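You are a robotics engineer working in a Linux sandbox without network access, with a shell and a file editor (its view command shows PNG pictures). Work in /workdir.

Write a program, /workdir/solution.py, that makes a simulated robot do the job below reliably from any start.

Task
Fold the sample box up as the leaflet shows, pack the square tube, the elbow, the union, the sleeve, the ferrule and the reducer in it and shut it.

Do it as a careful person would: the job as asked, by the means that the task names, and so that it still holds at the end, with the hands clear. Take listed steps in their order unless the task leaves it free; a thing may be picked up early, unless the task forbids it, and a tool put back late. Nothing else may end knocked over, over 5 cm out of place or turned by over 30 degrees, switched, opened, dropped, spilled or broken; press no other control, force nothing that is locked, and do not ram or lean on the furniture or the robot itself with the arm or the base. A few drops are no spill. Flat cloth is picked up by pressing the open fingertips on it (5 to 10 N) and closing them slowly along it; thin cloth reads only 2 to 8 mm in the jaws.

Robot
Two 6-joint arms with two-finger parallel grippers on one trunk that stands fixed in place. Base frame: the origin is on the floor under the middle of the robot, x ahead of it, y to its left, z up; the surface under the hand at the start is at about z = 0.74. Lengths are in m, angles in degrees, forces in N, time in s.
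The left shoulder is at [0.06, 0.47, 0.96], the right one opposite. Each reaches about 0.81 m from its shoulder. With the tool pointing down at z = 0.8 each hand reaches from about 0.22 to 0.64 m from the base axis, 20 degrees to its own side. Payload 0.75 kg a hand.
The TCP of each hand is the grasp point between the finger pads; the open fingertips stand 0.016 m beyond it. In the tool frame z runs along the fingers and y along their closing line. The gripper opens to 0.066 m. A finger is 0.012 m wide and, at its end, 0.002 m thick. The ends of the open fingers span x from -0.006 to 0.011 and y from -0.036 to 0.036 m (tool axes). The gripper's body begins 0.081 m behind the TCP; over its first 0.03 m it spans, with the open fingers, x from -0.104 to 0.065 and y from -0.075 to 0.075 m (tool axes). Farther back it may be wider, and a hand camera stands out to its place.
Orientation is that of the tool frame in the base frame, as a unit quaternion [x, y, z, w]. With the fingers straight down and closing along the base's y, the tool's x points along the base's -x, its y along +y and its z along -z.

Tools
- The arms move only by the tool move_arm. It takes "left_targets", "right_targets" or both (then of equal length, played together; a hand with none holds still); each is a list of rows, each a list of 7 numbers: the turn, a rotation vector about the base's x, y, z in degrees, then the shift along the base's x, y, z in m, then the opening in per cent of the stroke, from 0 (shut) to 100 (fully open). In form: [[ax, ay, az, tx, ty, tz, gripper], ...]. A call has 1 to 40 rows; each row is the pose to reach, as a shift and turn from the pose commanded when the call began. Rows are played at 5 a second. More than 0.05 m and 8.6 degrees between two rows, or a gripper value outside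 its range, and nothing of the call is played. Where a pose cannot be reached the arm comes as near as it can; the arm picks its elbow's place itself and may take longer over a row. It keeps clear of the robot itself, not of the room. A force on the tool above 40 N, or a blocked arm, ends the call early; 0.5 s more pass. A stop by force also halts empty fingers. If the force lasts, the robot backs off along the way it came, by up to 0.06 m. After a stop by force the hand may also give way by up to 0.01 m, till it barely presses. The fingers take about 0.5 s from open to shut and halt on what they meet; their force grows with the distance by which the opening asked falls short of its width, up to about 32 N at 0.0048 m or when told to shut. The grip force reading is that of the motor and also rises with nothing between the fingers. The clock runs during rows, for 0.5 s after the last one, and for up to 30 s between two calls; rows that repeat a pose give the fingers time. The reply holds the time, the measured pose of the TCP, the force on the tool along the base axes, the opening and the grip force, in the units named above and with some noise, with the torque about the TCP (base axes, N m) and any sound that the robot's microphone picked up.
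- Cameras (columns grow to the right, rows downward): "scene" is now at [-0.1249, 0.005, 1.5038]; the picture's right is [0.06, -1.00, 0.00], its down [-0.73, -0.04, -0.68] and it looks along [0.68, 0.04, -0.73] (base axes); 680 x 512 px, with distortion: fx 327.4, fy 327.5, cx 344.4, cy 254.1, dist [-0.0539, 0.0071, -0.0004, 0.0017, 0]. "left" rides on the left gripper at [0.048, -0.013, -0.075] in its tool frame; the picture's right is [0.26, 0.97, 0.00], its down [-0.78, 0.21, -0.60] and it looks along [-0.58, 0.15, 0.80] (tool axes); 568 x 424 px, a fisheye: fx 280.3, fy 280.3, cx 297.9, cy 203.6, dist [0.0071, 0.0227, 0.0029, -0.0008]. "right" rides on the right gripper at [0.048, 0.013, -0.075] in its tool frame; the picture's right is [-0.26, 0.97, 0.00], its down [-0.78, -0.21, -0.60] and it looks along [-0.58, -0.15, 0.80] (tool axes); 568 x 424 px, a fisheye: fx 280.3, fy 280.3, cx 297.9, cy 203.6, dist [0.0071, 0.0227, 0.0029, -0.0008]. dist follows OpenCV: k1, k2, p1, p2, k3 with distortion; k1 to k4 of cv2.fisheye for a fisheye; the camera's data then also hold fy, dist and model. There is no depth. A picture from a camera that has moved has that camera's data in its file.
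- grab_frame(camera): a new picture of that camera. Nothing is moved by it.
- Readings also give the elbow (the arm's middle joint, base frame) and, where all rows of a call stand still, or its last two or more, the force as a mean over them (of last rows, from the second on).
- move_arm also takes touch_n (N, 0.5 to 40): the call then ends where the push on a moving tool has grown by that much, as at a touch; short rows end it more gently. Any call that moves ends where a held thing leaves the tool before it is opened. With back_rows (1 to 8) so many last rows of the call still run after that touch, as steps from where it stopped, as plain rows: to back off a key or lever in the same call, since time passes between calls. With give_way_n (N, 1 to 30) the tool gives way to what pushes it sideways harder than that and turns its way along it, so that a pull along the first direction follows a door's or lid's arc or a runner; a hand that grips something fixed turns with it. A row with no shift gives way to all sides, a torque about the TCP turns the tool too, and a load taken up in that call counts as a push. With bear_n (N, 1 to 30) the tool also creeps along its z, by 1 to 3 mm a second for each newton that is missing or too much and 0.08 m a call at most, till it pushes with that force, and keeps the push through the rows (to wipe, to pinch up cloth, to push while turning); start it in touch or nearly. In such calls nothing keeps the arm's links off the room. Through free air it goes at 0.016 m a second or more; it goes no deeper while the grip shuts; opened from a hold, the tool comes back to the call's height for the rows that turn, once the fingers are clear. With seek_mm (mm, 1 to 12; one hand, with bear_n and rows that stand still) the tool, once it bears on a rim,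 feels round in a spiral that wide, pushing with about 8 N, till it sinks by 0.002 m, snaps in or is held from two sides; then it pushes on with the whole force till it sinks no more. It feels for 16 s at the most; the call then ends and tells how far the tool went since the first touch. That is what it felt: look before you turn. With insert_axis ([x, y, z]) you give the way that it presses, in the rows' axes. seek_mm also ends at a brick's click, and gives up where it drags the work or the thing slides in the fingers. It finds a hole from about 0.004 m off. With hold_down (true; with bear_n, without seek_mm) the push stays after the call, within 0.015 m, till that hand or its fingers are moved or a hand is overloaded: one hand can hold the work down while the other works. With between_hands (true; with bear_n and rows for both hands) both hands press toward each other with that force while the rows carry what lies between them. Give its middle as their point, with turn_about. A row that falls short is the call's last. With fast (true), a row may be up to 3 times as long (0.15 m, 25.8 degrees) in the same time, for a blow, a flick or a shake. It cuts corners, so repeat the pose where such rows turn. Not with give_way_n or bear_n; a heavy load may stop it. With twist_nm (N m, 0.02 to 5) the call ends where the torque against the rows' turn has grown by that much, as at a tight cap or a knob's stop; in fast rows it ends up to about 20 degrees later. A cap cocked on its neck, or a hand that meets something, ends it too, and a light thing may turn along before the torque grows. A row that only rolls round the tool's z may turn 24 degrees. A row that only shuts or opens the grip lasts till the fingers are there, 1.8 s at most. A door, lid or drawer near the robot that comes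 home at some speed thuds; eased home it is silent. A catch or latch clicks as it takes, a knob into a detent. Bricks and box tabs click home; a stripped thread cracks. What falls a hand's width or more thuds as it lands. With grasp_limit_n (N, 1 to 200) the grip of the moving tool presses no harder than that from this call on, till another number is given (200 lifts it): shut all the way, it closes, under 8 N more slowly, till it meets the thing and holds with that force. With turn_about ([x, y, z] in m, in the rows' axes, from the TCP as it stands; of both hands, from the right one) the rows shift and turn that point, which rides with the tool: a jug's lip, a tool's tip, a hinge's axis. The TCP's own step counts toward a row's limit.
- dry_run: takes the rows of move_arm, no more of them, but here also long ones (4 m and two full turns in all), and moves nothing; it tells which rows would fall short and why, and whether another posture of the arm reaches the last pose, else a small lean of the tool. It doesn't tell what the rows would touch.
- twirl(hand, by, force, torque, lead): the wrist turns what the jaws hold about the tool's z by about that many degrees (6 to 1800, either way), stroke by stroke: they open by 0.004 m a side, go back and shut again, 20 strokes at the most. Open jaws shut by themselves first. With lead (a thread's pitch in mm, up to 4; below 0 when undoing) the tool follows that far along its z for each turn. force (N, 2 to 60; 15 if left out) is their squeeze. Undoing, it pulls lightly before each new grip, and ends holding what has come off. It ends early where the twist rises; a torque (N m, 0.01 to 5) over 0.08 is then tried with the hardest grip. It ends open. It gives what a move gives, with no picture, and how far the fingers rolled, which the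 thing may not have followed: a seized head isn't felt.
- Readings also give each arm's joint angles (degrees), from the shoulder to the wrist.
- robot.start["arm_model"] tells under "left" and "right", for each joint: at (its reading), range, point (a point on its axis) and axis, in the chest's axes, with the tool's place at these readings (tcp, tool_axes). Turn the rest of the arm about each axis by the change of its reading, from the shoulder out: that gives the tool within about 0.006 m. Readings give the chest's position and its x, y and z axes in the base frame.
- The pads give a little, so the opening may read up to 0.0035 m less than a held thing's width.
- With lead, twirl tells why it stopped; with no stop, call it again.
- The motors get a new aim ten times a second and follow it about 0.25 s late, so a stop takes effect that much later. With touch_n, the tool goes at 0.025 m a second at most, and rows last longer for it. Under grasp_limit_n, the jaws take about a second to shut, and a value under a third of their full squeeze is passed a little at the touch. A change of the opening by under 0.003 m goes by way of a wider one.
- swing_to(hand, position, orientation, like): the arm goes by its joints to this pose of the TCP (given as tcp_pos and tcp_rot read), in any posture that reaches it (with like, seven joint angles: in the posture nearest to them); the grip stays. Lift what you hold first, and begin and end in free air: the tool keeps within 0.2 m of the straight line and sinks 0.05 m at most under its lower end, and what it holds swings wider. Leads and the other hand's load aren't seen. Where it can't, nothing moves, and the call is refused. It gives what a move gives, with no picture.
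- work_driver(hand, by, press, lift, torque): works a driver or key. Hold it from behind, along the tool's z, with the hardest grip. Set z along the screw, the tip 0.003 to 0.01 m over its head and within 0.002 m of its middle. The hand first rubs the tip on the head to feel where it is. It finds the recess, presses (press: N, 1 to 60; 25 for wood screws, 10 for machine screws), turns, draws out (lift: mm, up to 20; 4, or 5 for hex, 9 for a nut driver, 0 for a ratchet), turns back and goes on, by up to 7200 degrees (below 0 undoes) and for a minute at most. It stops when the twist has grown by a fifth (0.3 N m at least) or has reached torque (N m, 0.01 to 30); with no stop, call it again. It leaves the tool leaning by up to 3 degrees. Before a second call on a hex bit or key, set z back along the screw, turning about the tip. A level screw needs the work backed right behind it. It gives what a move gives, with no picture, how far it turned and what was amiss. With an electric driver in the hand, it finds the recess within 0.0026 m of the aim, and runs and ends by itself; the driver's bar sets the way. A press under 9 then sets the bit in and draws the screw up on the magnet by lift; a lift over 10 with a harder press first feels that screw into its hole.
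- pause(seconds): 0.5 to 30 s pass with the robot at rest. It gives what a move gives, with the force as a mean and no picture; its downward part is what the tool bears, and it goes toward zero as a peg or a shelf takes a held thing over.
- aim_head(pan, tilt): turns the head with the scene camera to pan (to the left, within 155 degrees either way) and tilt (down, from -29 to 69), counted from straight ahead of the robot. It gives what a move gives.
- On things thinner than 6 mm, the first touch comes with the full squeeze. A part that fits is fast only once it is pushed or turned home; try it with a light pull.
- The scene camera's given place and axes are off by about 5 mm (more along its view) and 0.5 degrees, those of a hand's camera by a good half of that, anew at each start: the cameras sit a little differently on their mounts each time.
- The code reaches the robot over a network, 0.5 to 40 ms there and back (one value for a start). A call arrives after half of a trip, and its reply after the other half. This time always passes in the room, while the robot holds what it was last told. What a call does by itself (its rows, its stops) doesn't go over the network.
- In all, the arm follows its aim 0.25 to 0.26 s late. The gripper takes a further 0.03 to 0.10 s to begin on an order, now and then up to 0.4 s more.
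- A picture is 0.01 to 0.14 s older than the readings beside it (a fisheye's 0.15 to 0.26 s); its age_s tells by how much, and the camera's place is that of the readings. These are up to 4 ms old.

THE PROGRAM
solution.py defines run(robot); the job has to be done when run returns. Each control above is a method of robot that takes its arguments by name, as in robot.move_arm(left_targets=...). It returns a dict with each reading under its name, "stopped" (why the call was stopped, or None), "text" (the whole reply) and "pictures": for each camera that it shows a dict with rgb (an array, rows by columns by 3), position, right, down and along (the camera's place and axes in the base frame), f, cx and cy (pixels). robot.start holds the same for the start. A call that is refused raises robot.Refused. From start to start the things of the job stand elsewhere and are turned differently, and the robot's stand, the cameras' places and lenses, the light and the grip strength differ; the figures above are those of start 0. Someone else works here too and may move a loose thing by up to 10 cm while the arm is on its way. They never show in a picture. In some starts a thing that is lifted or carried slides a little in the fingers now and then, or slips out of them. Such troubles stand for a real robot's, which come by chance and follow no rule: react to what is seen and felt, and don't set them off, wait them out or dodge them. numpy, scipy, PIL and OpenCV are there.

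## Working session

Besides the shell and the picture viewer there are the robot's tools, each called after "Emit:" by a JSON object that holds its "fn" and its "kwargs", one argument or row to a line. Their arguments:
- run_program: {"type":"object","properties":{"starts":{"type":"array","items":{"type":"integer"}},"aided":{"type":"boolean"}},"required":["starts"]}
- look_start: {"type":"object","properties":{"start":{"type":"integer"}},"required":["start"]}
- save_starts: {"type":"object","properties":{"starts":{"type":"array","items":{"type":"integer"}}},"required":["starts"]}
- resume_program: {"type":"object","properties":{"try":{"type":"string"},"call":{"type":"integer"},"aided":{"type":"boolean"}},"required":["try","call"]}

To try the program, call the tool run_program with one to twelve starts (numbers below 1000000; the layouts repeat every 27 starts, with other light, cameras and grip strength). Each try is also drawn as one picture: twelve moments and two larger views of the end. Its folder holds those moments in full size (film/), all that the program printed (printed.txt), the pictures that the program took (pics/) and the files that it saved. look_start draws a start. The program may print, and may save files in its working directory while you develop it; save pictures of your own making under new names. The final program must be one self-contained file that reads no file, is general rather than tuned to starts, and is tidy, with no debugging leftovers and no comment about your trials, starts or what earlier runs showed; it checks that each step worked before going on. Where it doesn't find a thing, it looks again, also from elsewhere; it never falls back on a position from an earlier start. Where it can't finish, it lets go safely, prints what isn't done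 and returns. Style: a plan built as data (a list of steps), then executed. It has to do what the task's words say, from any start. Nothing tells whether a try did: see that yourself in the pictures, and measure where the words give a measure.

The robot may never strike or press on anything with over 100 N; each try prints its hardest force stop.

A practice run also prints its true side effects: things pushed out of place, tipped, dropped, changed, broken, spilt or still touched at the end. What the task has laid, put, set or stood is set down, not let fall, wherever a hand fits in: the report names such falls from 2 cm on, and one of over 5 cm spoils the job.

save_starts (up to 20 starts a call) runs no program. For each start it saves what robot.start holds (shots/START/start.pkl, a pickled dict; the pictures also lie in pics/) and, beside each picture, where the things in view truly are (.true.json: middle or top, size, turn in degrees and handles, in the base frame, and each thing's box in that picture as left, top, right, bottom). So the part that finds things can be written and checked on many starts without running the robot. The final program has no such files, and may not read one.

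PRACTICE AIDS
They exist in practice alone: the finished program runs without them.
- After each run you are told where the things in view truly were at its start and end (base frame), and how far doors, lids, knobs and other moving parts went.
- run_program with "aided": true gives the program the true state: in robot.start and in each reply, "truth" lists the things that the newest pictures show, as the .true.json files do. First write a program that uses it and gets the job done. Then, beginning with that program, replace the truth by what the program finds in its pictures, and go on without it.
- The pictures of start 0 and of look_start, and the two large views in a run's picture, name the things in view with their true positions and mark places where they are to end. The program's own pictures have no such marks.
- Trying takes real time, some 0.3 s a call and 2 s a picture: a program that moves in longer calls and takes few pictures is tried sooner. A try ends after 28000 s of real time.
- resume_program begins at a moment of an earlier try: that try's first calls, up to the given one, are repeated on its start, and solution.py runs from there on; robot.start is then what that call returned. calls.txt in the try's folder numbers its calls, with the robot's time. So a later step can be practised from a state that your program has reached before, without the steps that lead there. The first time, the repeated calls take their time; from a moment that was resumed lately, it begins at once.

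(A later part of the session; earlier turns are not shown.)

```bash
cd /workdir && cat src/c_box.py src/e_calib.py src/f_track.py
```

```text
# ---------------------------------------------------------------- the box

def mirrored(half):
    return half + [(-x, y) for x, y in reversed(half)]


def blank_panels():
    """Each panel of the flat blank: its parent, a point on its crease, the way it extends from there, its outline.

    The blank's frame has its origin in the middle of the floor, y toward the lid and z up.
    """
    panels = {
        "floor": (None, (0, 0), Y, mirrored([(0.101, -0.0746), (0.101, 0.0746)])),
        "front": ("floor", (0, -0.0746), -Y, mirrored([(0.1015, -0.1288), (0.1015, -0.0746)])),
        "top": ("front", (0, -0.1288), -Y, mirrored([(0.099, -0.1333), (0.099, -0.1288)])),
        "inner": ("top", (0, -0.1333), -Y, mirrored([(0.096, -0.185), (0.099, -0.1333)])),
        "back": ("floor", (0, 0.0746), Y, mirrored([(0.101, 0.0746), (0.101, 0.1285)])),
        "lid": ("back", (0, 0.1285), Y, mirrored([(0.0975, 0.1285), (0.0975, 0.2705)])),
        "flap": ("lid", (0, 0.2705), Y, mirrored([(0.093, 0.2705), (0.0805, 0.317)])),
    }
    side = [(0.101, -0.0722), (0.1553, -0.0722), (0.1553, 0.0722), (0.101, 0.0722)]
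    front_ear = [(0.1033, -0.1305), (0.1445, -0.1305), (0.1535, -0.111), (0.1535, -0.0722), (0.1033, -0.0722)]
    back_ear = [(0.1033, 0.0722), (0.1535, 0.0722), (0.1535, 0.112), (0.1435, 0.1315), (0.1033, 0.1315)]
    wing = [(0.0975, 0.1345), (0.105, 0.1362), (0.113, 0.141), (0.129, 0.1585), (0.144, 0.186), (0.144, 0.2495),
            (0.0975, 0.266)]
    for sign, mark in ((1, "+"), (-1, "-")):
        for name, parent, pivot, way, outline in (
                ("side", "floor", (0.101, 0), X, side),
                ("front ear", "side" + mark, (0.128, -0.0722), -Y, front_ear),
                ("back ear", "side" + mark, (0.128, 0.0722), Y, back_ear),
                ("wing", "lid", (0.0975, 0.2), X, wing)):
            panels[name + mark] = (parent, (sign * pivot[0], pivot[1]), way * [sign, 1, 1],
                                   [(sign * x, y) for x, y in outline[::sign]])
    return {name: (parent, np.array([*pivot, 0.0]), way, np.array([(x, y, 0.0) for x, y in outline]))
            for name, (parent, pivot, way, outline) in panels.items()}


PANELS = blank_panels()
NAMES = list(PANELS)


def carried_by(name):
    """The panel and all that hang on it."""
    return [name] + [further for other in NAMES if PANELS[other][0] == name for further in carried_by(other)]


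def edge_samples(step=0.005):
    """Points along the cut edges and creases: panel, place, outward normal and the panel beyond a crease (or -1)."""
    rows = []
    for index, (name, (parent, pivot, way, outline)) in enumerate(PANELS.items()):
        for first, second in zip(outline, np.roll(outline, -1, 0)):
            length = np.linalg.norm(second - first)
            normal = np.cross(unit(second - first), Z)
            count = int(length / step) if length > 0.007 else 0
            for share in (np.arange(count) + 0.5) / max(count, 1):
                place = first + share * (second - first)
                if any(PANELS[child][0] == name and abs((place - PANELS[child][1]) @ PANELS[child][2]) < 1e-4
                       for child in NAMES):
                    continue
                crease = parent is not None and abs((place - pivot) @ way) < 1e-4
                rows.append((index, place, normal, NAMES.index(parent) if crease else -1))
    return [np.array(column) for column in zip(*rows)]


EDGES = edge_samples()


class Box:
    """Where the floor of the box lies and how far each crease is folded (degrees)."""

    def __init__(self, pose, angles=None):
        self.pose = pose
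        self.angles = dict.fromkeys(NAMES[1:], 0.0) | (angles or {})

    def changed(self, angles):
        return Box(self.pose, self.angles | angles)

    def frames(self):
        """For each panel, the motion that takes its flat outline to where it is."""
        frames = {"floor": self.pose}
        for name, (parent, pivot, way, _) in PANELS.items():
            if parent:
                frames[name] = frames[parent] @ turn(np.cross(way, Z), self.angles[name], pivot)
        return frames

    def corners(self):
        return {name: apply(pose, PANELS[name][3]) for name, pose in self.frames().items()}

    def surface(self):
        """Points all over those panels that stand off the table."""
        shares = np.linspace(0, 1, 7)[:, None]
        points = np.vstack([first + shares * (second - first) for corners in self.corners().values()
                            for first, second in combinations(corners[::1 + len(corners) // 7], 2)])
        return points[points[:, 2] >= min(TABLE + 0.01, points[:, 2].max())]

    def cast(self, origin, rays):
        """For each ray, the first panel that it meets (-1 for none) and how far away."""
        nearest, which = np.full(len(rays), np.inf), np.full(len(rays), -1)
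        for index, (name, pose) in enumerate(self.frames().items()):
            start, ways = apply(inverse(pose), origin), rays @ pose[:3, :3]
            reach = -start[2] / np.where(np.abs(ways[:, 2]) < 1e-9, 1e-9, ways[:, 2])
            outline = PANELS[name][3][:, :2]
            sides = np.roll(outline, -1, 0) - outline
            inward = np.column_stack([-sides[:, 1], sides[:, 0]])
            spots = start[:2] + ways[:, :2] * reach[:, None]
            hit = (spots @ inward.T >= (outline * inward).sum(1)).all(1) & (reach > 0) & (reach < nearest)
            nearest[hit], which[hit] = reach[hit], index
        return which, nearest


def match_edges(picture, box, span):
    """Looks up to span pixels across each visible edge of the box for that edge in the picture.

    Gives, for the edges in view: panel, place on the flat blank, direction of search, pixel found and weight.
    """
    panel, flat, normal, beyond = EDGES
    frames = np.array(list(box.frames().values()))[panel]
    axes, eye = frames[:, :3, :3], picture.pose[:3, 3]
    places = np.einsum("nij,nj->ni", axes, flat) + frames[:, :3, 3]
    outward = np.einsum("nij,nj->ni", axes, normal)
    sight = unit(eye - places)
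    facing = (axes[:, :, 2] * sight).sum(1)
    lift = np.sign(facing) * np.where((beyond < 0) & ((outward * sight).sum(1) > 0), -0.5, 0.5) * CARD
    flat = flat + np.outer(lift, Z)
    places = places + axes[:, :, 2] * lift[:, None]
    pixels = picture.project(places)
    tangent = picture.project(places + 1e-4 * np.cross(axes[:, :, 2], outward)) - pixels
    across = unit(np.column_stack([tangent[:, 1], -tangent[:, 0]]))
    across *= np.sign(((picture.project(places + 1e-4 * outward) - pixels) * across).sum(1))[:, None]
    distance = np.linalg.norm(eye - places, axis=1)
    seen = (box.cast(eye, -sight)[1] > distance - 0.006) & (picture.sample(picture.hidden, pixels, 1) < 0.5)
    panel, flat, beyond, pixels, across, distance = (a[seen] for a in (panel, flat, beyond, pixels, across, distance))
    if not seen.any():
        return panel, flat, across, pixels, distance
    margin = np.maximum(2.5, 0.004 * picture.focal[0] / distance)[:, None]
    inside = box.cast(eye, picture.rays(pixels - across * margin))[0]
    outside = box.cast(eye, picture.rays(pixels + across * margin))[0]
    normals = np.array([pose[:3, 2] for pose in box.frames().values()])
    rim = (inside >= 0) & (outside < 0)
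    level = (inside >= 0) & (outside >= 0) & ((normals[inside] * normals[outside]).sum(1) > 0.97)
    line = level & (beyond >= 0)
    fold = (inside >= 0) & (outside >= 0) & ~level

    steps = np.arange(-span - 4, span + 4.01, 0.5)
    grid = pixels[:, None] + across[:, None] * steps[:, None]
    warmth, light = picture.sample(picture.warmth, grid), picture.sample(picture.light, grid)
    blocked = picture.sample(picture.hidden, grid, 1) > 0.1
    score = np.zeros((len(pixels), len(steps) - 16))
    score[rim] = (warmth[:, 5:-11] - warmth[:, 11:-5])[rim] / 0.25
    if span <= 8:
        score[line] = ((light[:, :-16] + light[:, 16:]) / 2 - light[:, 8:-8])[line] / 0.05
    score[fold] = np.abs(light[:, 6:-10] - light[:, 10:-6])[fold] / 0.08
    score[blocked[:, :-16] | blocked[:, 16:] | blocked[:, 8:-8]] = 0
    rows = np.arange(len(pixels))
    best = np.clip((score * (1 - 0.5 * (steps[8:-8] / span) ** 2)).argmax(1), 1, score.shape[1] - 2)
    before, peak, after = score[rows, best - 1], score[rows, best], score[rows, best + 1]
    shift = steps[8:-8][best] + 0.25 * np.clip((before - after) / np.minimum(before - 2 * peak + after, -1e-9), -1, 1)
    weight = (peak > 0.55) * np.where(rim, 1.0, 0.35)
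    keep = (rim | fold | (line & (span <= 8))) & ~blocked[:, len(steps) // 2]
    return panel[keep], flat[keep], across[keep], (pixels + across * shift[:, None])[keep], weight[keep]


def edge_equations(picture, box, match, creases):
    """Misfit of matched edges in pixels, and its slopes by a twist of the box (about its middle) and by its creases."""
    panel, flat, across, found, _ = match
    frames = box.frames()
    poses = np.array(list(frames.values()))[panel]
    places = np.einsum("nij,nj->ni", poses[:, :3, :3], flat) + poses[:, :3, 3]
    pixels = picture.project(places)
    slope = np.column_stack([((picture.project(places + 1e-5 * axis) - pixels) * across).sum(1) / 1e-5 for axis in (X, Y, Z)])
    columns = [np.cross(places - box.pose[:3, 3], slope), slope]
    for name in creases:
        _, pivot, way, _ = PANELS[name]
        motion = np.cross(frames[name][:3, :3] @ np.cross(way, Z), places - apply(frames[name], pivot))
        columns.append(((motion * slope).sum(1) * np.isin(panel, [NAMES.index(n) for n in carried_by(name)]))[:, None])
    return ((found - pixels) * across).sum(1), np.hstack(columns)


def shifted(pose, step):
    """The pose after a twist about its own origin, in the room's axes."""
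    return frame(pose[:3, 3] + step[3:6], rot(step[:3]) @ pose[:3, :3])


def fit_view(picture, box, spans):
    """Fits all six freedoms of the box to one picture. Gives the pose, its information matrix and the share that fits."""
    box = Box(box.pose, box.angles)
    information, share = np.zeros((6, 6)), 0.0
    for span in spans:
        match = match_edges(picture, box, span)
        if len(match[0]) < 40:
            return box.pose, information, 0.0
        for _ in range(4):
            misfit, slopes = edge_equations(picture, box, match, [])
            weight = match[4] / (1 + (misfit / (0.2 * span + 0.1)) ** 2)
            information = slopes.T @ (slopes * weight[:, None])
            steady = np.diag([300] * 3 + [3e4] * 3) * span / 10
            box.pose = shifted(box.pose, np.linalg.solve(information + steady, slopes.T @ (weight * misfit)))
        share = ((np.abs(misfit) < 1.5) & (match[4] > 0)).mean()
    return box.pose, information, share


def find_blank(picture):
    """The flat blank's pose, by laying its outline over a top view of the table at every turn."""
    cell, low = 0.005, np.array([-0.2, -0.85])
    xs, ys = np.meshgrid(np.arange(260) * cell + low[0], np.arange(340) * cell + low[1], indexing="ij")
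    pixels = picture.project(np.stack([xs, ys, np.full_like(xs, TABLE)], -1))
    warmth, light = picture.sample(picture.warmth, pixels), picture.sample(picture.light, pixels)
    bench = (xs > 0.2) & (xs < 0.75) & (np.abs(ys) < 0.55)
    lit = light > np.percentile(light[bench], 80) - 0.75
    brown = np.clip((warmth - np.percentile(warmth[bench & lit], 30) - 0.27) / 0.15, -1, 1) * lit
    best = (-np.inf, None)
    for yaw in range(0, 360, 3):
        shape = np.zeros((151, 151), np.uint8)
        for _, _, _, outline in PANELS.values():
            cv2.fillConvexPoly(shape, np.round((apply(turn(Z, yaw), outline)[:, 1::-1] / cell + 75) * 8).astype(np.int32), 1, shift=3)
        template = 2.0 * shape - cv2.dilate(shape, np.ones((9, 9), np.uint8))
        _, score, _, (column, row) = cv2.minMaxLoc(cv2.matchTemplate(brown.astype(np.float32), template.astype(np.float32), cv2.TM_CCORR))
        if score / np.abs(template).sum() > best[0]:
            place = low + (np.array([row, column]) + 75) * cell
            best = (score / np.abs(template).sum(), frame([*place, TABLE + CARD / 2]) @ turn(Z, yaw))
    return best[1] if best[0] > 0.5 else None


# ---------------------------------------------------------------- calibration

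# The left hand's views of the blank (x, y, z, yaw, lean, roll); the right hand mirrors them.
VIEWS = [(0.30, 0.19, 0.93, 0, 0, 0), (0.30, 0.15, 0.86, -45, 5, 0), (0.42, 0.2, 0.88, -90, 10, 0), (0.45, 0.15, 0.85, -70, 25, 30),
         (0.32, 0.14, 0.85, 0, 20, 40), (0.27, 0.2, 0.85, -45, 5, -10), (0.37, 0.22, 0.83, -70, 20, 0)]


def leaning(yaw, lean, roll=0):
    """Tool axes: fingers down, then leant toward the heading yaw and rolled about themselves (degrees)."""
    return rot(Z * np.radians(yaw)) @ rot(Y * np.radians(180 - lean)) @ rot(Z * np.radians(roll))


def fit_arms(arms, pictures, pose):
    """Fits the arms' joint offsets, the cameras' mounts and the blank's pose to pictures of the flat blank."""
    mounts = {side: fit_mount(pictures[side], side) for side in arms}

    def unpack(values):
        blank = shifted(pose, np.r_[0, 0, values[24], values[25:27], 0])
        return blank, {side: (values[12 * i:12 * i + 6], mounts[side] @ twist(values[12 * i + 6:12 * i + 12]))
                       for i, side in enumerate(arms)}

    def misfit(values, views):
        blank, models = unpack(values)
        rows = [values / np.array(([0.015, 0.012, 0.012, 0.05, 0.02, 0.08] + [0.005] * 3 + [0.0007] * 3) * 2 + [0.03, 0.02, 0.02])]
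        for side, q, seen, root in views:
            expected = inverse(arms[side].chain(q + models[side][0])[0] @ models[side][1]) @ blank
            rows.append(root @ np.r_[rotvec(expected[:3, :3] @ seen[:3, :3].T), expected[:3, 3] - seen[:3, 3]])
        return np.concatenate(rows)

    values = np.zeros(27)
    for spans, rolls, least in (((45, 35, 25, 16, 10, 6, 3, 3), (0, -6, 6), 0.7), ((14, 9, 6, 3, 3), (0,), 0.7), ((6, 3, 2), (0,), 0.75)):
        blank, models = unpack(values)
        views = []
        for side, arm in arms.items():
            for picture in pictures[side]:
                for roll in rolls:
                    picture.pose = arm.chain(picture.q + models[side][0])[0] @ turn(Z, roll) @ models[side][1]
                    found, information, share = fit_view(picture, Box(blank), spans)
                    if share > least:
                        axes = np.kron(np.eye(2), picture.pose[:3, :3].T)
                        seen = inverse(picture.pose) @ found
                        spread = axes @ np.linalg.inv(information + np.eye(6)) @ axes.T * 9 + np.diag([0.003] * 3 + [0.0008] * 3) ** 2
                        views.append((side, picture.q, seen, np.linalg.cholesky(np.linalg.inv(spread)).T))
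                        break
        values = least_squares(misfit, values, args=(views,), x_scale=0.01, loss="soft_l1").x
    blank, models = unpack(values)
    for side, arm in arms.items():
        arm.offsets, arm.mount = models[side]
        arm.goal = arm.pose
    return blank, {side: sum(view[0] == side for view in views) for side in arms}


# ---------------------------------------------------------------- following the box

def fit_box(pictures, box, doubts, spans):
    """Fits the box's place on the table and its creases to pictures, each of which may be a little off.

    doubts gives for each crease how many degrees it may differ from the angle that the box has now.
    Gives the fitted box and the share of its edges that the pictures confirm.
    """
    creases, guess = list(doubts), box
    box, size = Box(box.pose, box.angles), 6 + len(doubts)
    prior = 1 / np.r_[1e-4, 1e-4, 0.3, 0.05, 0.05, 1e-5, np.radians(list(doubts.values())),
                      np.tile([0.006] * 3 + [0.002] * 3, len(pictures))] ** 2
    errors, share = np.zeros((len(pictures), 6)), 0.0
    for span in spans:
        matches = [match_edges(picture, Box(shifted(box.pose, error), box.angles), span * (1 if picture.fisheye else 0.4) + 1)
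                   for picture, error in zip(pictures, errors)]
        for _ in range(3):
            state = np.r_[np.zeros(6), np.radians([box.angles[name] - guess.angles[name] for name in creases]), errors.ravel()]
            information, pull, fits = np.diag(prior), -prior * state, [[False]]
            for index, (picture, match) in enumerate(zip(pictures, matches)):
                if len(match[0]):
                    misfit, slopes = edge_equations(picture, Box(shifted(box.pose, errors[index]), box.angles), match, creases)
                    weight = match[4] / (1 + (misfit / (0.2 * span + 0.3)) ** 2) / (1 + 0.3 * span)
                    columns = np.r_[:size, size + 6 * index + np.arange(6)]
                    slopes = np.hstack([slopes, slopes[:, :6]])
                    information[np.ix_(columns, columns)] += slopes.T @ (slopes * weight[:, None])
                    pull[columns] += slopes.T @ (weight * misfit)
                    fits.append((np.abs(misfit) < 1.5) & (match[4] > 0))
            step = np.linalg.solve(information, pull)
            box.pose = shifted(box.pose, step[:6] * [0, 0, 1, 1, 1, 0])
            box.angles |= {name: box.angles[name] + np.degrees(change) for name, change in zip(creases, step[6:])}
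            errors += step[size:].reshape(-1, 6)
            share = np.concatenate(fits).mean()
    return box, share
```

```bash
cd /workdir && sed -n 1,240p src/g_job.py
```

```text
# ---------------------------------------------------------------- hand poses

def springs_to(angle):
    """Where a crease comes to rest that was folded this far."""
    return 0.6 * max(angle - 15, 0)


def jaws(arm, place, closing, tilt=0.0, lean=0.0):
    """Tool axes with the jaws closing along a level direction, the hand tilted out that way and leant toward its arm."""
    ahead = np.cross(Z, closing)
    ahead = ahead * np.sign(ahead @ (place - arm.shoulder))
    return rot(np.cross(Z, closing) * np.radians(tilt)) @ leaning(bearing(ahead), lean)


def least_lean(arm, place):
    """How far the hand has to lean to reach a place on the table with some room to spare."""
    return np.degrees(np.arcsin(np.clip((np.linalg.norm((place - arm.shoulder)[:2]) - 0.55) / 0.2, 0, 1)))


def fingertip_at(point, axes, side, gap, facing=Z):
    """The tool pose that puts one fingertip, the one toward side (None for both), on a point of a surface."""
    finger = 0 if side is None else np.sign(axes[:, 1] @ side)
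    corner = TIP + X * 0.005 * np.clip(-8 * axes[:, 0] @ facing, -1, 1) + Y * finger * gap / 2
    return frame(point - axes @ corner, axes)


def raised(pose, height):
    return frame(Z * height) @ pose


class Arc:
    """Way points for the finger that turns a panel of some width about its crease, from lying flat toward out."""

    def __init__(self, arm, hinge, out, width, lean=0.0, tilt=14.0):
        self.arm, self.hinge, self.out, self.width, self.lean, self.tilt = arm, hinge, out, width, lean, tilt

    def way(self, degrees, radius=None, press=0.0, turning=0.0, down=0.0):
        """The forces are toward the crease, square to the panel and downward."""
        along = self.out * np.cos(np.radians(degrees)) + Z * np.sin(np.radians(degrees))
        behind = self.out * np.sin(np.radians(degrees)) - Z * np.cos(np.radians(degrees))
        axes = jaws(self.arm, self.hinge, self.out, np.interp(degrees, (10, 45, 80), (6, 14, self.tilt)), np.interp(degrees, (30, 100), (0, self.lean)))
        gap = np.interp(degrees, (95, 135), (STROKE, 0.025))
        point = self.hinge + along * (radius or self.width - 0.013) + behind * CARD / 2
        return Way(fingertip_at(point, axes, self.out, gap), gap, -along * press - behind * turning - Z * down)


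# ---------------------------------------------------------------- the job

class Job:
    """The folding and packing. Places on the box are given as u (away from the robot), v (toward the lid) and height."""

    def __init__(self, robot):
        self.rig = Rig(robot)
        self.box = self.flip = self.front = self.rear = None

    def at(self, u, v, z=0.0):
        return apply(self.box.pose, (self.flip * u, v, z))

    def toward(self, u, v, z=0.0):
        return self.box.pose[:3, :3] @ (self.flip * u, v, z)

    def named(self, panel, u):
        return panel + "-+"[self.flip * u > 0]

    def park(self):
        """Takes both hands out of the head camera's view of the table."""
        self.rig.play({arm: self.route(arm, frame((0.3, 0.46 * arm.sign, 1.05), leaning(0, 0)), STROKE, 0.24)
                       for arm in self.rig.arms.values()}, rest=2)

    def calibrate(self):
        """Finds the flat blank and uses it as the pattern by which arms and cameras are calibrated."""
        rig = self.rig
        for arm in rig.arms.values():
            rig.swing(arm, rig.posture(arm, frame((0.3, 0.46 * arm.sign, 1.05), leaning(0, 0))))
        rig.note(rig.robot.aim_head(pan=0, tilt=55))
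        rig.scene_error = np.eye(4)
        pose = find_blank(rig.look("scene"))
        if pose is None:
            raise Trouble("the flat box was not found")
        pictures = {side: [] for side in rig.arms}
        for x, y, z, yaw, lean, roll in VIEWS:
            rig.play({arm: rig.glide(arm, rig.posture(arm, frame((x, y * arm.sign + pose[1, 3] / 2, z),
                                                                 leaning(yaw * arm.sign, lean, roll * arm.sign))))
                      for arm in rig.arms.values()}, rest=2)
            for side in rig.arms:
                pictures[side].append(rig.look(side))
        self.park()
        scene = rig.look("scene")
        again = find_blank(scene)
        if again is None or apart(pose, again)[0] > 0.008 or apart(pose, again)[1] > 4:
            raise Trouble("the flat box was moved")
        pose, counts = fit_arms(rig.arms, pictures, pose)
        seen, _, share = fit_view(scene, Box(pose), (6, 4, 3, 2, 2))
        print("calibrated", counts, round(share, 2))
        if min(counts.values()) < 4 or share < 0.6:
            raise Trouble("the arms could not be calibrated")
        rig.scene_error, self.box = pose @ inverse(seen), Box(pose)
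        self.flip = 1 if pose[1, 1] > 0 else -1
        self.front, self.rear = (rig.arms[side] for side in ("right", "left")[::self.flip])

    def lifted(self, arm, pose, gap, height):
        """A tool pose raised till the hand is this high over the table and clear of the box, and leant if it is too far then."""
        hand, tops = apply(pose, hand_skin(gap)), self.box.surface() if self.box else np.zeros((1, 3))
        over = tops[:, 2] + 0.018 - hand[:, 2:] - 2 * np.maximum(cdist(hand[:, :2], tops[:, :2]) - 0.015, 0)
        pose = raised(pose, max(over.max(), TABLE + height - hand[:, 2].min(), 0))
        for _ in range(20):
            if np.linalg.norm(pose[:3, 3] - 0.2 * pose[:3, 2] - arm.shoulder) > 0.585:
                pose = turn(np.cross(pose[:3, 3] - arm.shoulder, Z), 2, pose[:3, 3]) @ pose
        return pose

    def route(self, arm, pose, gap, height, via=()):
        """Rows that go up, across and down to a pose, with the fingertips at least this high over the table on the way."""
        rig = self.rig

        def lifted(pose, gap):
            return self.lifted(arm, pose, gap, height)

        if arm.lost:
            rig.move(arm, [Way(raised(lifted(arm.goal, arm.opening), 0.02))], 0.1)
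            rig.swing(arm, arm.q)
        first, last, routes = lifted(arm.goal, arm.opening), lifted(pose, gap), []
        for aside in (0, 0.05, 0.1):
            shift = frame(Y * arm.sign * aside)
            rows = rig.trace(arm, [Way(first)] + [Way(shift @ first)] * bool(aside), 0.12)
            for stop in [*via, shift @ last]:
                across = rig.glide(arm, rig.posture(arm, lifted(stop, gap), rows[-1][0]), gap, rows[-1][0])
                rows += [(arm.solve(lifted(arm.true_pose(q), gap), q)[0], *rest) for q, *rest in across]
            routes.append(rows + rig.trace(arm, [Way(last)] * bool(aside) + [Way(pose, gap)], 0.12, rows[-1]))
            if rig.room(arm, routes[-1]) > min(0.02, rig.room(arm, [routes[-1][0], routes[-1][-1]]) - 0.003):
                return routes[-1]
        return max(routes, key=lambda rows: rig.room(arm, rows))

    def travel(self, arm, pose, gap, height=0.09, via=()):
        """Takes a hand to a pose. The other one makes room first, unless it holds the work."""
        rig, other = self.rig, self.rig.other(arm)
        for _ in range(3):
            if not other.push.any() and rig.room(arm, [(rig.posture(arm, at), gap, 0) for at in (pose, self.lifted(arm, pose, gap, height))]) < 0.04:
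                rig.play({other: self.route(other, frame(Y * other.sign * 0.08) @ other.goal, other.opening, height)}, rest=0)
        rig.play({arm: self.route(arm, pose, gap, height, via)})

    def stand_by(self, *arms, height=0.09):
        """Takes hands back to where their cameras overlook the box."""
        tracks = {}
        for arm in arms:
            other = self.rig.other(arm)
            v = -0.16 if arm is self.front else 0.2
            if other.push.any() and arm is self.rear:
                v = max(v, apply(inverse(self.box.pose), other.goal[:3, 3])[1] + 0.17)
            place = self.at(-0.05, v, 0.15)
            pose = frame(place, leaning(bearing(self.at(0, 0) - place) - 15 * arm.sign, 5))
            tracks[arm] = self.route(arm, self.lifted(arm, pose, STROKE, height), STROKE, height)
        self.rig.play(tracks, rest=2)

    def track(self, doubts=(), cameras=("scene", "left", "right"), spans=(24, 16, 10, 6, 3, 2)):
        pictures = [self.rig.look(camera) for camera in cameras]
        self.box, share = fit_box(pictures, self.box, dict.fromkeys(NAMES[1:], 2.0) | dict(doubts), spans)
        return share

    def press(self, arm, u, v, gap=STROKE, lean=35, force=14):
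        """Holds the card down with both fingertips."""
        place = self.at(u, v, CARD / 2)
        pose = fingertip_at(place, jaws(arm, place, self.toward(1, 0), 0, lean), None, gap)
        self.travel(arm, raised(pose, 0.012), gap)
        self.rig.move(arm, [Way(pose), Way(pose, push=-Z * force)], 0.03)

    def shove(self, target, height):
        """Presses on the card with both shut hands and carries it toward a pose."""
        def touch(arm, spot, pose):
            place = apply(pose, spot)
            return fingertip_at(place, leaning(bearing(place - arm.shoulder), max(least_lean(arm, place), 10)), None, 0)

        def awkward(arm, spot):
            places = [apply(pose, spot) for pose in (self.box.pose, target)]
            return (sum(max(least_lean(arm, place) - 20, 0) / 100 + 8 * max(0.32 - place[0], 0) for place in places)
                    + abs(spot[0]) - abs(spot[1]))

        rig, flat = self.rig, self.box.angles["inner"] < 20
        spots = {arm: min((np.array([u, v, CARD / 2]) for u in np.linspace(-1, 1, 5) * (0.065 if flat else 0.03) for v in along),
                          key=lambda spot: awkward(arm, spot))
                 for arm, along in ((self.front, (-0.11, -0.15) if flat else (-0.02,)), (self.rear, (0.11, 0.17) if flat else (0.21,)))}
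        distance, angle = apart(self.box.pose, target)
        count = int(max(distance / 0.01, angle / 2.5)) + 1
        rig.play({arm: self.route(arm, raised(touch(arm, spot, self.box.pose), 0.008), 0, height) for arm, spot in spots.items()})
        rig.play({arm: rig.trace(arm, [Way(touch(arm, spot, self.box.pose), push=-Z * 5)], 0.025) for arm, spot in spots.items()})
        tracks = {}
        for arm, spot in spots.items():
            drag = 2.5 * unit(apply(target, spot) - apply(self.box.pose, spot)) - Z * 5
            ways = [Way(touch(arm, spot, blend(self.box.pose, target, step / count)), push=drag) for step in range(count + 1)]
            end = ways[-1].pose
            tracks[arm] = rig.trace(arm, ways + [ways[-1], Way(end, push=-Z * 5), Way(end), Way(raised(end, 0.03))], 0.1)
        rig.play(tracks)
        self.box.pose = blend(self.box.pose, target, 0.85)

    def slide(self, x, y, v=0.0, tolerance=0.007):
        """Slides the box till it lies square, its middle line at x (checked at v) and its floor at y toward its front."""
        target = frame((x, y * self.front.sign, self.box.pose[2, 3])) @ turn(Z, 90 - 90 * self.flip)
        for attempt in range(9):
            distance, angle = apart(self.box.pose, target)
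            if abs(self.at(0, v)[0] - x) < tolerance and distance < 2 * tolerance and angle < 3.5:
                return self.stand_by(self.front, self.rear) if attempt else None
            self.shove(blend(self.box.pose, target, min(1.15, 0.09 / distance, 18 / angle)), 0.01 if attempt else 0.09)
            self.track(spans=(40, 28, 18, 10, 6, 3, 2))
        raise Trouble("the box could not be slid into place")

    def lift_edge(self, arc):
        """Gets a flat panel off the table by pushing against its edge with the inside of a finger, and rising.

        A finger that slips still leaves the edge a little open, where its pad takes it better the next time.
        """
        rig, arm, pin = self.rig, arc.arm, self.rig.other(arc.arm)

        def beyond(ways, speed=0.01, rest=1):
            rig.move(arm, ways, speed, rest)
            return (arm.goal - arm.pose)[:3, 3] @ arc.out

        self.travel(arm, raised(arc.way(0, arc.width + 0.008).pose, 0.008), STROKE)
        for force in (4.5, 4.5, 5.5, 4, 5, 6, 4, 5):
            edge, pinned = arc.width, pin.pose
            rig.move(arm, [arc.way(0, edge + 0.008, down=5)], 0.03)
            for _ in range(2):
                edge -= beyond([arc.way(0, edge, force + 1.5, down=5)], rest=2)
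            held = (edge > arc.width - 0.018
                    and beyond([arc.way(0, edge, force + 0.5, down=2.5), arc.way(0, edge, force), arc.way(2, edge, force)]) < 0.004
                    and beyond([arc.way(10, edge, force + 1, 1)]) < 0.005
                    and beyond([arc.way(20, edge, 5, 2), arc.way(30, edge - 0.001, 4, 2)], 0.025) < 0.005)
            print("lift", force, round(edge * 1000, 1), held)
            arc.hinge = arc.hinge + arc.out * ((pin.pose - pinned)[:3, 3] @ arc.out)
            if held:
                return rig.move(arm, [arc.way(45, edge - 0.001, 3, 2), arc.way(60, edge - 0.001, 2, 2), arc.way(45, edge + 0.014),
                                      arc.way(20, edge + 0.014)], 0.04, rest=0)
            rig.move(arm, [Way(raised(arm.pose, 0.008)), Way(raised(arc.way(0, arc.width + 0.008).pose, 0.012))], 0.04, rest=0)
        raise Trouble("an edge could not be lifted off the table")

    def fold_over(self, arc, angle, force):
        """Folds a flat panel so far over that it springs back to about upright."""
        self.lift_edge(arc)
        ways = [arc.way(a, arc.width - less) for a, less in ((4, -0.01), (8, 0.005), (25, 0.01))]
        ways += [arc.way(a, turning=2) for a in np.linspace(45, angle, 10)]
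```

```bash
cd /workdir && sed -n 241,440p src/g_job.py
```

```text
        self.rig.move(arc.arm, ways + [arc.way(angle, down=force)], 0.035, rest=2)
        self.rig.move(arc.arm, [arc.way(a) for a in np.linspace(angle, springs_to(angle) - 20, 6)], 0.06)
        self.stand_by(arc.arm)

    def fold_side(self, u):
        name, ears = self.named("side", u), [self.named(ear, u) for ear in ("front ear", "back ear")]
        self.press(self.rear, -0.025 * u, 0.0, 0.045, 38, 18)
        self.fold_over(Arc(self.front, self.at(0.101 * u, -0.052), self.toward(u, 0), 0.0543, 20), 166, 13)
        self.box.angles |= {name: 85} | dict.fromkeys(ears, -30)
        self.track({name: 10} | dict.fromkeys(ears, 15))

    def hold_side(self, arm, u, v):
        """Pinches a side wall from above and holds it just short of upright."""
        place = self.at(0.1035 * u, v, 0.034)
        pose = fingertip_at(place, jaws(arm, place, self.toward(u, 0), 4, 38), None, 0)
        self.travel(arm, pose, 0.034)
        self.rig.move(arm, [Way(pose, 0.008), Way(pose, 0), Way(pose, 0, -Z * 2)], rest=3)

    def let_go(self, arm):
        self.rig.move(arm, [Way(arm.goal), Way(arm.goal, 0.03)], rest=2)

    def fold_ear(self, u, v):
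        """Sweeps an ear round with one finger and creases it against its side wall between both."""
        arm, other = (self.front, self.rear) if v < 0 else (self.rear, self.front)
        name = self.named("front ear" if v < 0 else "back ear", u)
        self.hold_side(other, u, 0.055 if v < 0 else -0.036)
        tilt = np.clip(least_lean(arm, self.at(0.135 * u, 0.1 * v)) - 10, 0, 10)
        axes, height, wall = jaws(arm, self.at(0, 0), self.toward(1, 0), -tilt, 27), 0.027, 0.103

        def way(degrees):
            cos, sin = np.cos(np.radians(degrees)), np.sin(np.radians(degrees))
            clear = np.interp(degrees, (0, 90, 130), (0.014, 0.004, 0.002))
            across = wall - 0.034 * sin + clear * cos
            gap = max(wall + 0.01 - across, 0.006)
            return Way(fingertip_at(self.at(u * across, v * (0.0722 + 0.034 * cos + clear * sin), height), axes, self.toward(-u, 0), gap), gap)

        first = min(self.box.angles[name], 60) - 22
        self.travel(arm, way(first).pose, way(first).gap)
        squeeze = fingertip_at(self.at(u * (wall + CARD / 2), v * 0.044, height), axes, self.toward(u, 0), 0.008)
        self.rig.move(arm, [way(a) for a in np.linspace(first, 150, 11)[1:]] + [Way(squeeze, 0.008)], 0.05, rest=3)
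        self.rig.move(arm, [way(a) for a in (150, 125, 100, 75)], 0.06)
        self.box.angles[name] = 90
        self.let_go(other)
        self.stand_by(arm, other)
        self.track({name: 10, self.named("side", u): 5})

    def crease_inner(self):
        self.press(self.rear, 0, 0.045, 0.02, 42, 18)
        self.fold_over(Arc(self.front, self.at(0, -0.131), self.toward(0, -1), 0.054), 174, 6)
        self.box.angles |= {"top": 70, "inner": 4}
        self.track({"front": 10, "top": 15, "inner": 5})

    def roll_front(self):
        """Stands the front wall up with one finger, while the other rolls the inner wall over the ears till it clicks."""
        arm, out, u = self.front, self.toward(0, -1), 0.03
        arc = Arc(arm, self.at(u, -0.0746), out, 0.055)

        def grip(degrees):
            corner = self.at(u, -0.0746 - 0.0542 * np.cos(np.radians(degrees)), 0.0542 * np.sin(np.radians(degrees)))
            axes = jaws(arm, corner, out, -degrees / 6)
            return fingertip_at(corner - 0.03 * axes[:, 2], axes, None, 0)

        def span(outer, inner, inward, down=0.0):
            """Puts the fingertips on two places, each given as distance inside the wall's crease and height."""
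            across = np.subtract(inner, outer)
            axes, gap = jaws(arm, arc.hinge, out, np.degrees(np.arctan2(across[1], across[0]))), np.linalg.norm(across)
            return Way(fingertip_at(self.at(u, outer[0] - 0.0746, outer[1]), axes, out, gap), gap, -out * inward - Z * down)

        self.travel(arm, grip(0), 0.04)
        self.rig.move(arm, [Way(grip(0), 0.008), Way(grip(0), 0)], rest=3)
        self.rig.move(arm, [Way(grip(a), 0, Z * 2) for a in (15, 30, 45)] + [Way(grip(25), 0)], 0.04)
        self.rig.move(arm, [Way(arm.goal, STROKE), arc.way(5, 0.08), arc.way(8, 0.056)], 0.05)
        self.rig.move(arm, [arc.way(a, r, 0, 2) for a, r in ((25, 0.052), (45, 0.048), (60, 0.042))], 0.03)
        ways = [span(outer, np.add(outer, gap * 0.707), 2) for outer, gap in (((-0.016, 0.04), STROKE), ((-0.006, 0.042), STROKE), ((-0.003, 0.042), STROKE), ((-0.003, 0.042), 0.053))]
        for share in np.linspace(0, 1, 9):
            down, radius = np.radians(-10 + 95 * share), 0.036 - 0.003 * share
            ways.append(span((-0.003 + 0.002 * share, max(0.041 - 0.028 * share, 0.021)),
                             (0.002 + 0.003 * share + radius * np.cos(down), 0.055 - radius * np.sin(down)), 2 - 2 * share, 2 * np.cos(down)))
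        self.rig.steer(arm, ways)
        self.seat_tabs(u)
        self.box.angles |= {"front": 90, "top": 90, "inner": 90}
        self.stand_by(arm, self.rear)
        self.track()

    def seat_tabs(self, u):
        """Squeezes the double wall and rocks the jaws, which draws the inner wall down, till its tabs drop into their slots."""
        arm, place = self.front, self.at(u, -0.0724, 0.014)
        upright, rocked = (fingertip_at(place, jaws(arm, place, self.toward(0, -1), tilt), None, 0) for tilt in (3, -8))
        for _ in range(4):
            if self.rig.clicks >= 2:
                break
            self.rig.move(arm, [Way(upright, 0.014)])
            self.rig.move(arm, [Way(upright, 0)], rest=2)
            self.rig.move(arm, [Way(rocked)], 0.04)
            self.probe("rocked", ("scene",))
            self.rig.move(arm, [Way(rocked, 0.014)])
            self.probe("let", ("scene",))
        self.rig.move(arm, [Way(upright, 0.04)])

    def fold_wing(self, u):
        name = self.named("wing", u)
        self.press(self.front, -0.015 * u - 0.005, 0.175, 0.045, 38, 18)
        self.fold_over(Arc(self.rear, self.at(0.0975 * u, 0.228), self.toward(u, 0), 0.0465, 25), 174, 5)
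        self.box.angles[name] = 94
        self.track({name: 10})

    def fold_flap(self):
        self.press(self.front, 0, 0.175, 0.02, 38, 18)
        self.fold_over(Arc(self.rear, self.at(0.0, 0.2705), self.toward(0, 1), 0.0465, 0, 32), 112, 0)
        self.box.angles["flap"] = 58
        self.track({"flap": 10})

    def on_lid(self, panel, distance, back, lid, flap=0.0):
        """A point on the outside of the lid or its flap, and the way that it faces, with their creases at these angles."""
        pose = self.box.changed({"back": back, "lid": lid, "flap": flap}).frames()[panel]
        return apply(pose, PANELS[panel][1] + Y * distance - Z * CARD / 2), -pose[:3, 2]

    def rear_finger(self, point, tilt, gap, push=(0, 0, 0)):
        """The way point that puts the rear hand's leading finger on a point, with the other one behind and below it."""
        return Way(fingertip_at(point, jaws(self.rear, point, self.toward(0, 1), tilt), self.toward(0, -1), gap), gap, push)

    def under_lid(self, degrees):
        """The way point from which the rear hand holds the lid's end up at this angle, on the back of its finger."""
        tilt = np.interp(degrees, (30, 75), (35, 45))
        slope = np.radians(max(degrees, 113 - tilt))
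        end = self.on_lid("lid", 0.142, min(degrees, 90), max(degrees - 90, 0))[0]
        return self.rear_finger(end - 0.022 * self.toward(0, np.cos(slope), np.sin(slope)), tilt, 0)

    def swing_lid(self, last):
        """Gets the rear hand under the lid's end and pushes it up to an angle."""
        first = np.clip(self.box.angles["back"] + self.box.angles["lid"] - 10, 11, last)
        self.travel(self.rear, frame(self.toward(0, 0.045)) @ self.under_lid(first).pose, 0)
        self.rig.move(self.rear, [self.under_lid(a) for a in np.linspace(first, last, 14)], 0.09)

    def lift_lid(self):
        """Carries the flat lid off the table by its flap."""
        def pinch(back, tilt, gap, pull=0.0):
            point = self.on_lid("flap", 0.024, back, back / 6, 90 - tilt - back * 7 / 6)[0]
            return Way(fingertip_at(point, jaws(self.rear, point, self.toward(0, 1), tilt), None, 0), gap, pull * unit(point - self.at(0, 0.0746)))

        self.travel(self.rear, pinch(0, 22, 0).pose, STROKE)
        self.rig.move(self.rear, [pinch(0, 22, 0.008), pinch(0, 22, 0)], rest=3)
        self.rig.move(self.rear, [pinch(a, 22 - a / 2, 0, 2) for a in np.linspace(0, 60, 8)], 0.06)
        self.rig.move(self.rear, [pinch(a, 22 - a, 0) for a in np.linspace(50, 20, 4)] + [pinch(20, 2, STROKE)], 0.08)
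        self.box.angles["back"] = 19

    def raise_back(self):
        """Stands the back wall up, while the front hand holds the tray by its front wall."""
        place = self.at(0.03, -0.0724, 0.024)
        hold = fingertip_at(place, jaws(self.front, place, self.toward(0, -1), 4), None, 0)
        self.travel(self.front, hold, 0.04)
        self.rig.move(self.front, [Way(hold, 0.012), Way(hold, 0), Way(hold, 0, -Z * 2)], rest=3)
        if self.box.angles["back"] < 12:
            self.lift_lid()
        self.swing_lid(112)
        self.probe("up")
        self.rig.move(self.rear, [self.under_lid(a) for a in np.linspace(112, 28, 8)] + [Way(frame(self.toward(0, 0.045)) @ self.under_lid(28).pose)], 0.12)
        self.box.angles |= {"back": 32, "lid": 6}
        self.let_go(self.front)
        self.stand_by(self.front, self.rear)
        self.track({"back": 10, "lid": 5, "flap": 5})

    def shut_lid(self):
        """The rear hand brings the lid down and backs the box; the front one first stops it and then bends the flap in."""
        rig, front, rear, flap = self.rig, self.front, self.rear, self.box.angles["flap"]

        def span(lid, distance=0.055, back=0.0, down=0.0):
            point = self.on_lid("lid", distance, 90, lid)[0]
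            across = (self.at(0, 0.076) - point) @ self.toward(0, 1)
            return self.rear_finger(point, np.degrees(np.arccos(np.clip(across / 0.062, 0.707, 1))), 0.062, self.toward(0, -back, -down))

        def both_tips(point, facing, off=0.0, force=0.0):
            return Way(fingertip_at(point + facing * off, jaws(front, point, self.toward(1, 0), 0, 45), None, 0.05, facing), 0.05, -facing * force)

        def bend(lid, degrees, distance, off=0.0, force=0.0):
            return both_tips(*self.on_lid("flap", distance, 90, lid, degrees), off, force)

        wall = self.at(0, -0.0754, 0.035), self.toward(0, -1)
        self.travel(front, both_tips(*wall, 0.035).pose, 0.05)
        rig.move(front, [both_tips(*wall, 0.001)], 0.05)
        self.swing_lid(100)
        rig.move(rear, [span(a, s) for a, s in ((18, 0.11), (26, 0.085), (34, 0.06), (42, 0.055), (50, 0.055), (56, 0.055))], 0.06)
        self.probe("56")
        rig.move(front, [both_tips(*wall, 0.06), Way(frame(self.toward(0, -0.03)) @ bend(56, flap, 0.036, 0.025).pose), bend(56, flap, 0.036, 0.012)], 0.1)
        rig.play({front: rig.trace(front, [bend(56, a, 0.036, force=2) for a in np.linspace(flap, 120, 7)], 0.05),
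                  rear: rig.trace(rear, [span(56), span(56, back=1), span(56, back=2)], 0.05)})
        self.probe("flap")
        rig.play({front: rig.trace(front, [bend(a, 120, r, force=2) for a, r in zip(np.linspace(58, 78, 8), np.linspace(0.036, 0.014, 8))], 0.08),
                  rear: rig.trace(rear, [span(a, back=2, down=2) for a in np.linspace(58, 78, 8)], 0.08)})
        self.probe("in")
        rig.move(front, [Way(frame(self.toward(0, -0.03, 0.005)) @ front.goal), Way(frame(self.toward(0, -0.03, 0.04)) @ front.goal),
                         both_tips(*self.on_lid("lid", 0.125, 90, 78), 0.015)], 0.08)
        self.probe("out")
        rig.play({front: rig.trace(front, [both_tips(*self.on_lid("lid", 0.125, 90, a), force=f) for a, f in ((78, 0), (84, 2), (90, 3), (90, 7))], 0.04),
                  rear: rig.trace(rear, [span(a) for a in (78, 78, 78, 84, 90)], 0.04)}, rest=3)
        self.probe("home")
        rig.play({arm: rig.trace(arm, [Way(arm.goal), Way(frame(self.toward(0, 0.008 * (arm is rear), 0.03)) @ arm.goal)], 0.03) for arm in (front, rear)})
        self.box.angles |= {"back": 90, "lid": 90, "flap": 90}
        self.stand_by(front, rear)
        self.track({"back": 5, "lid": 10})
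```

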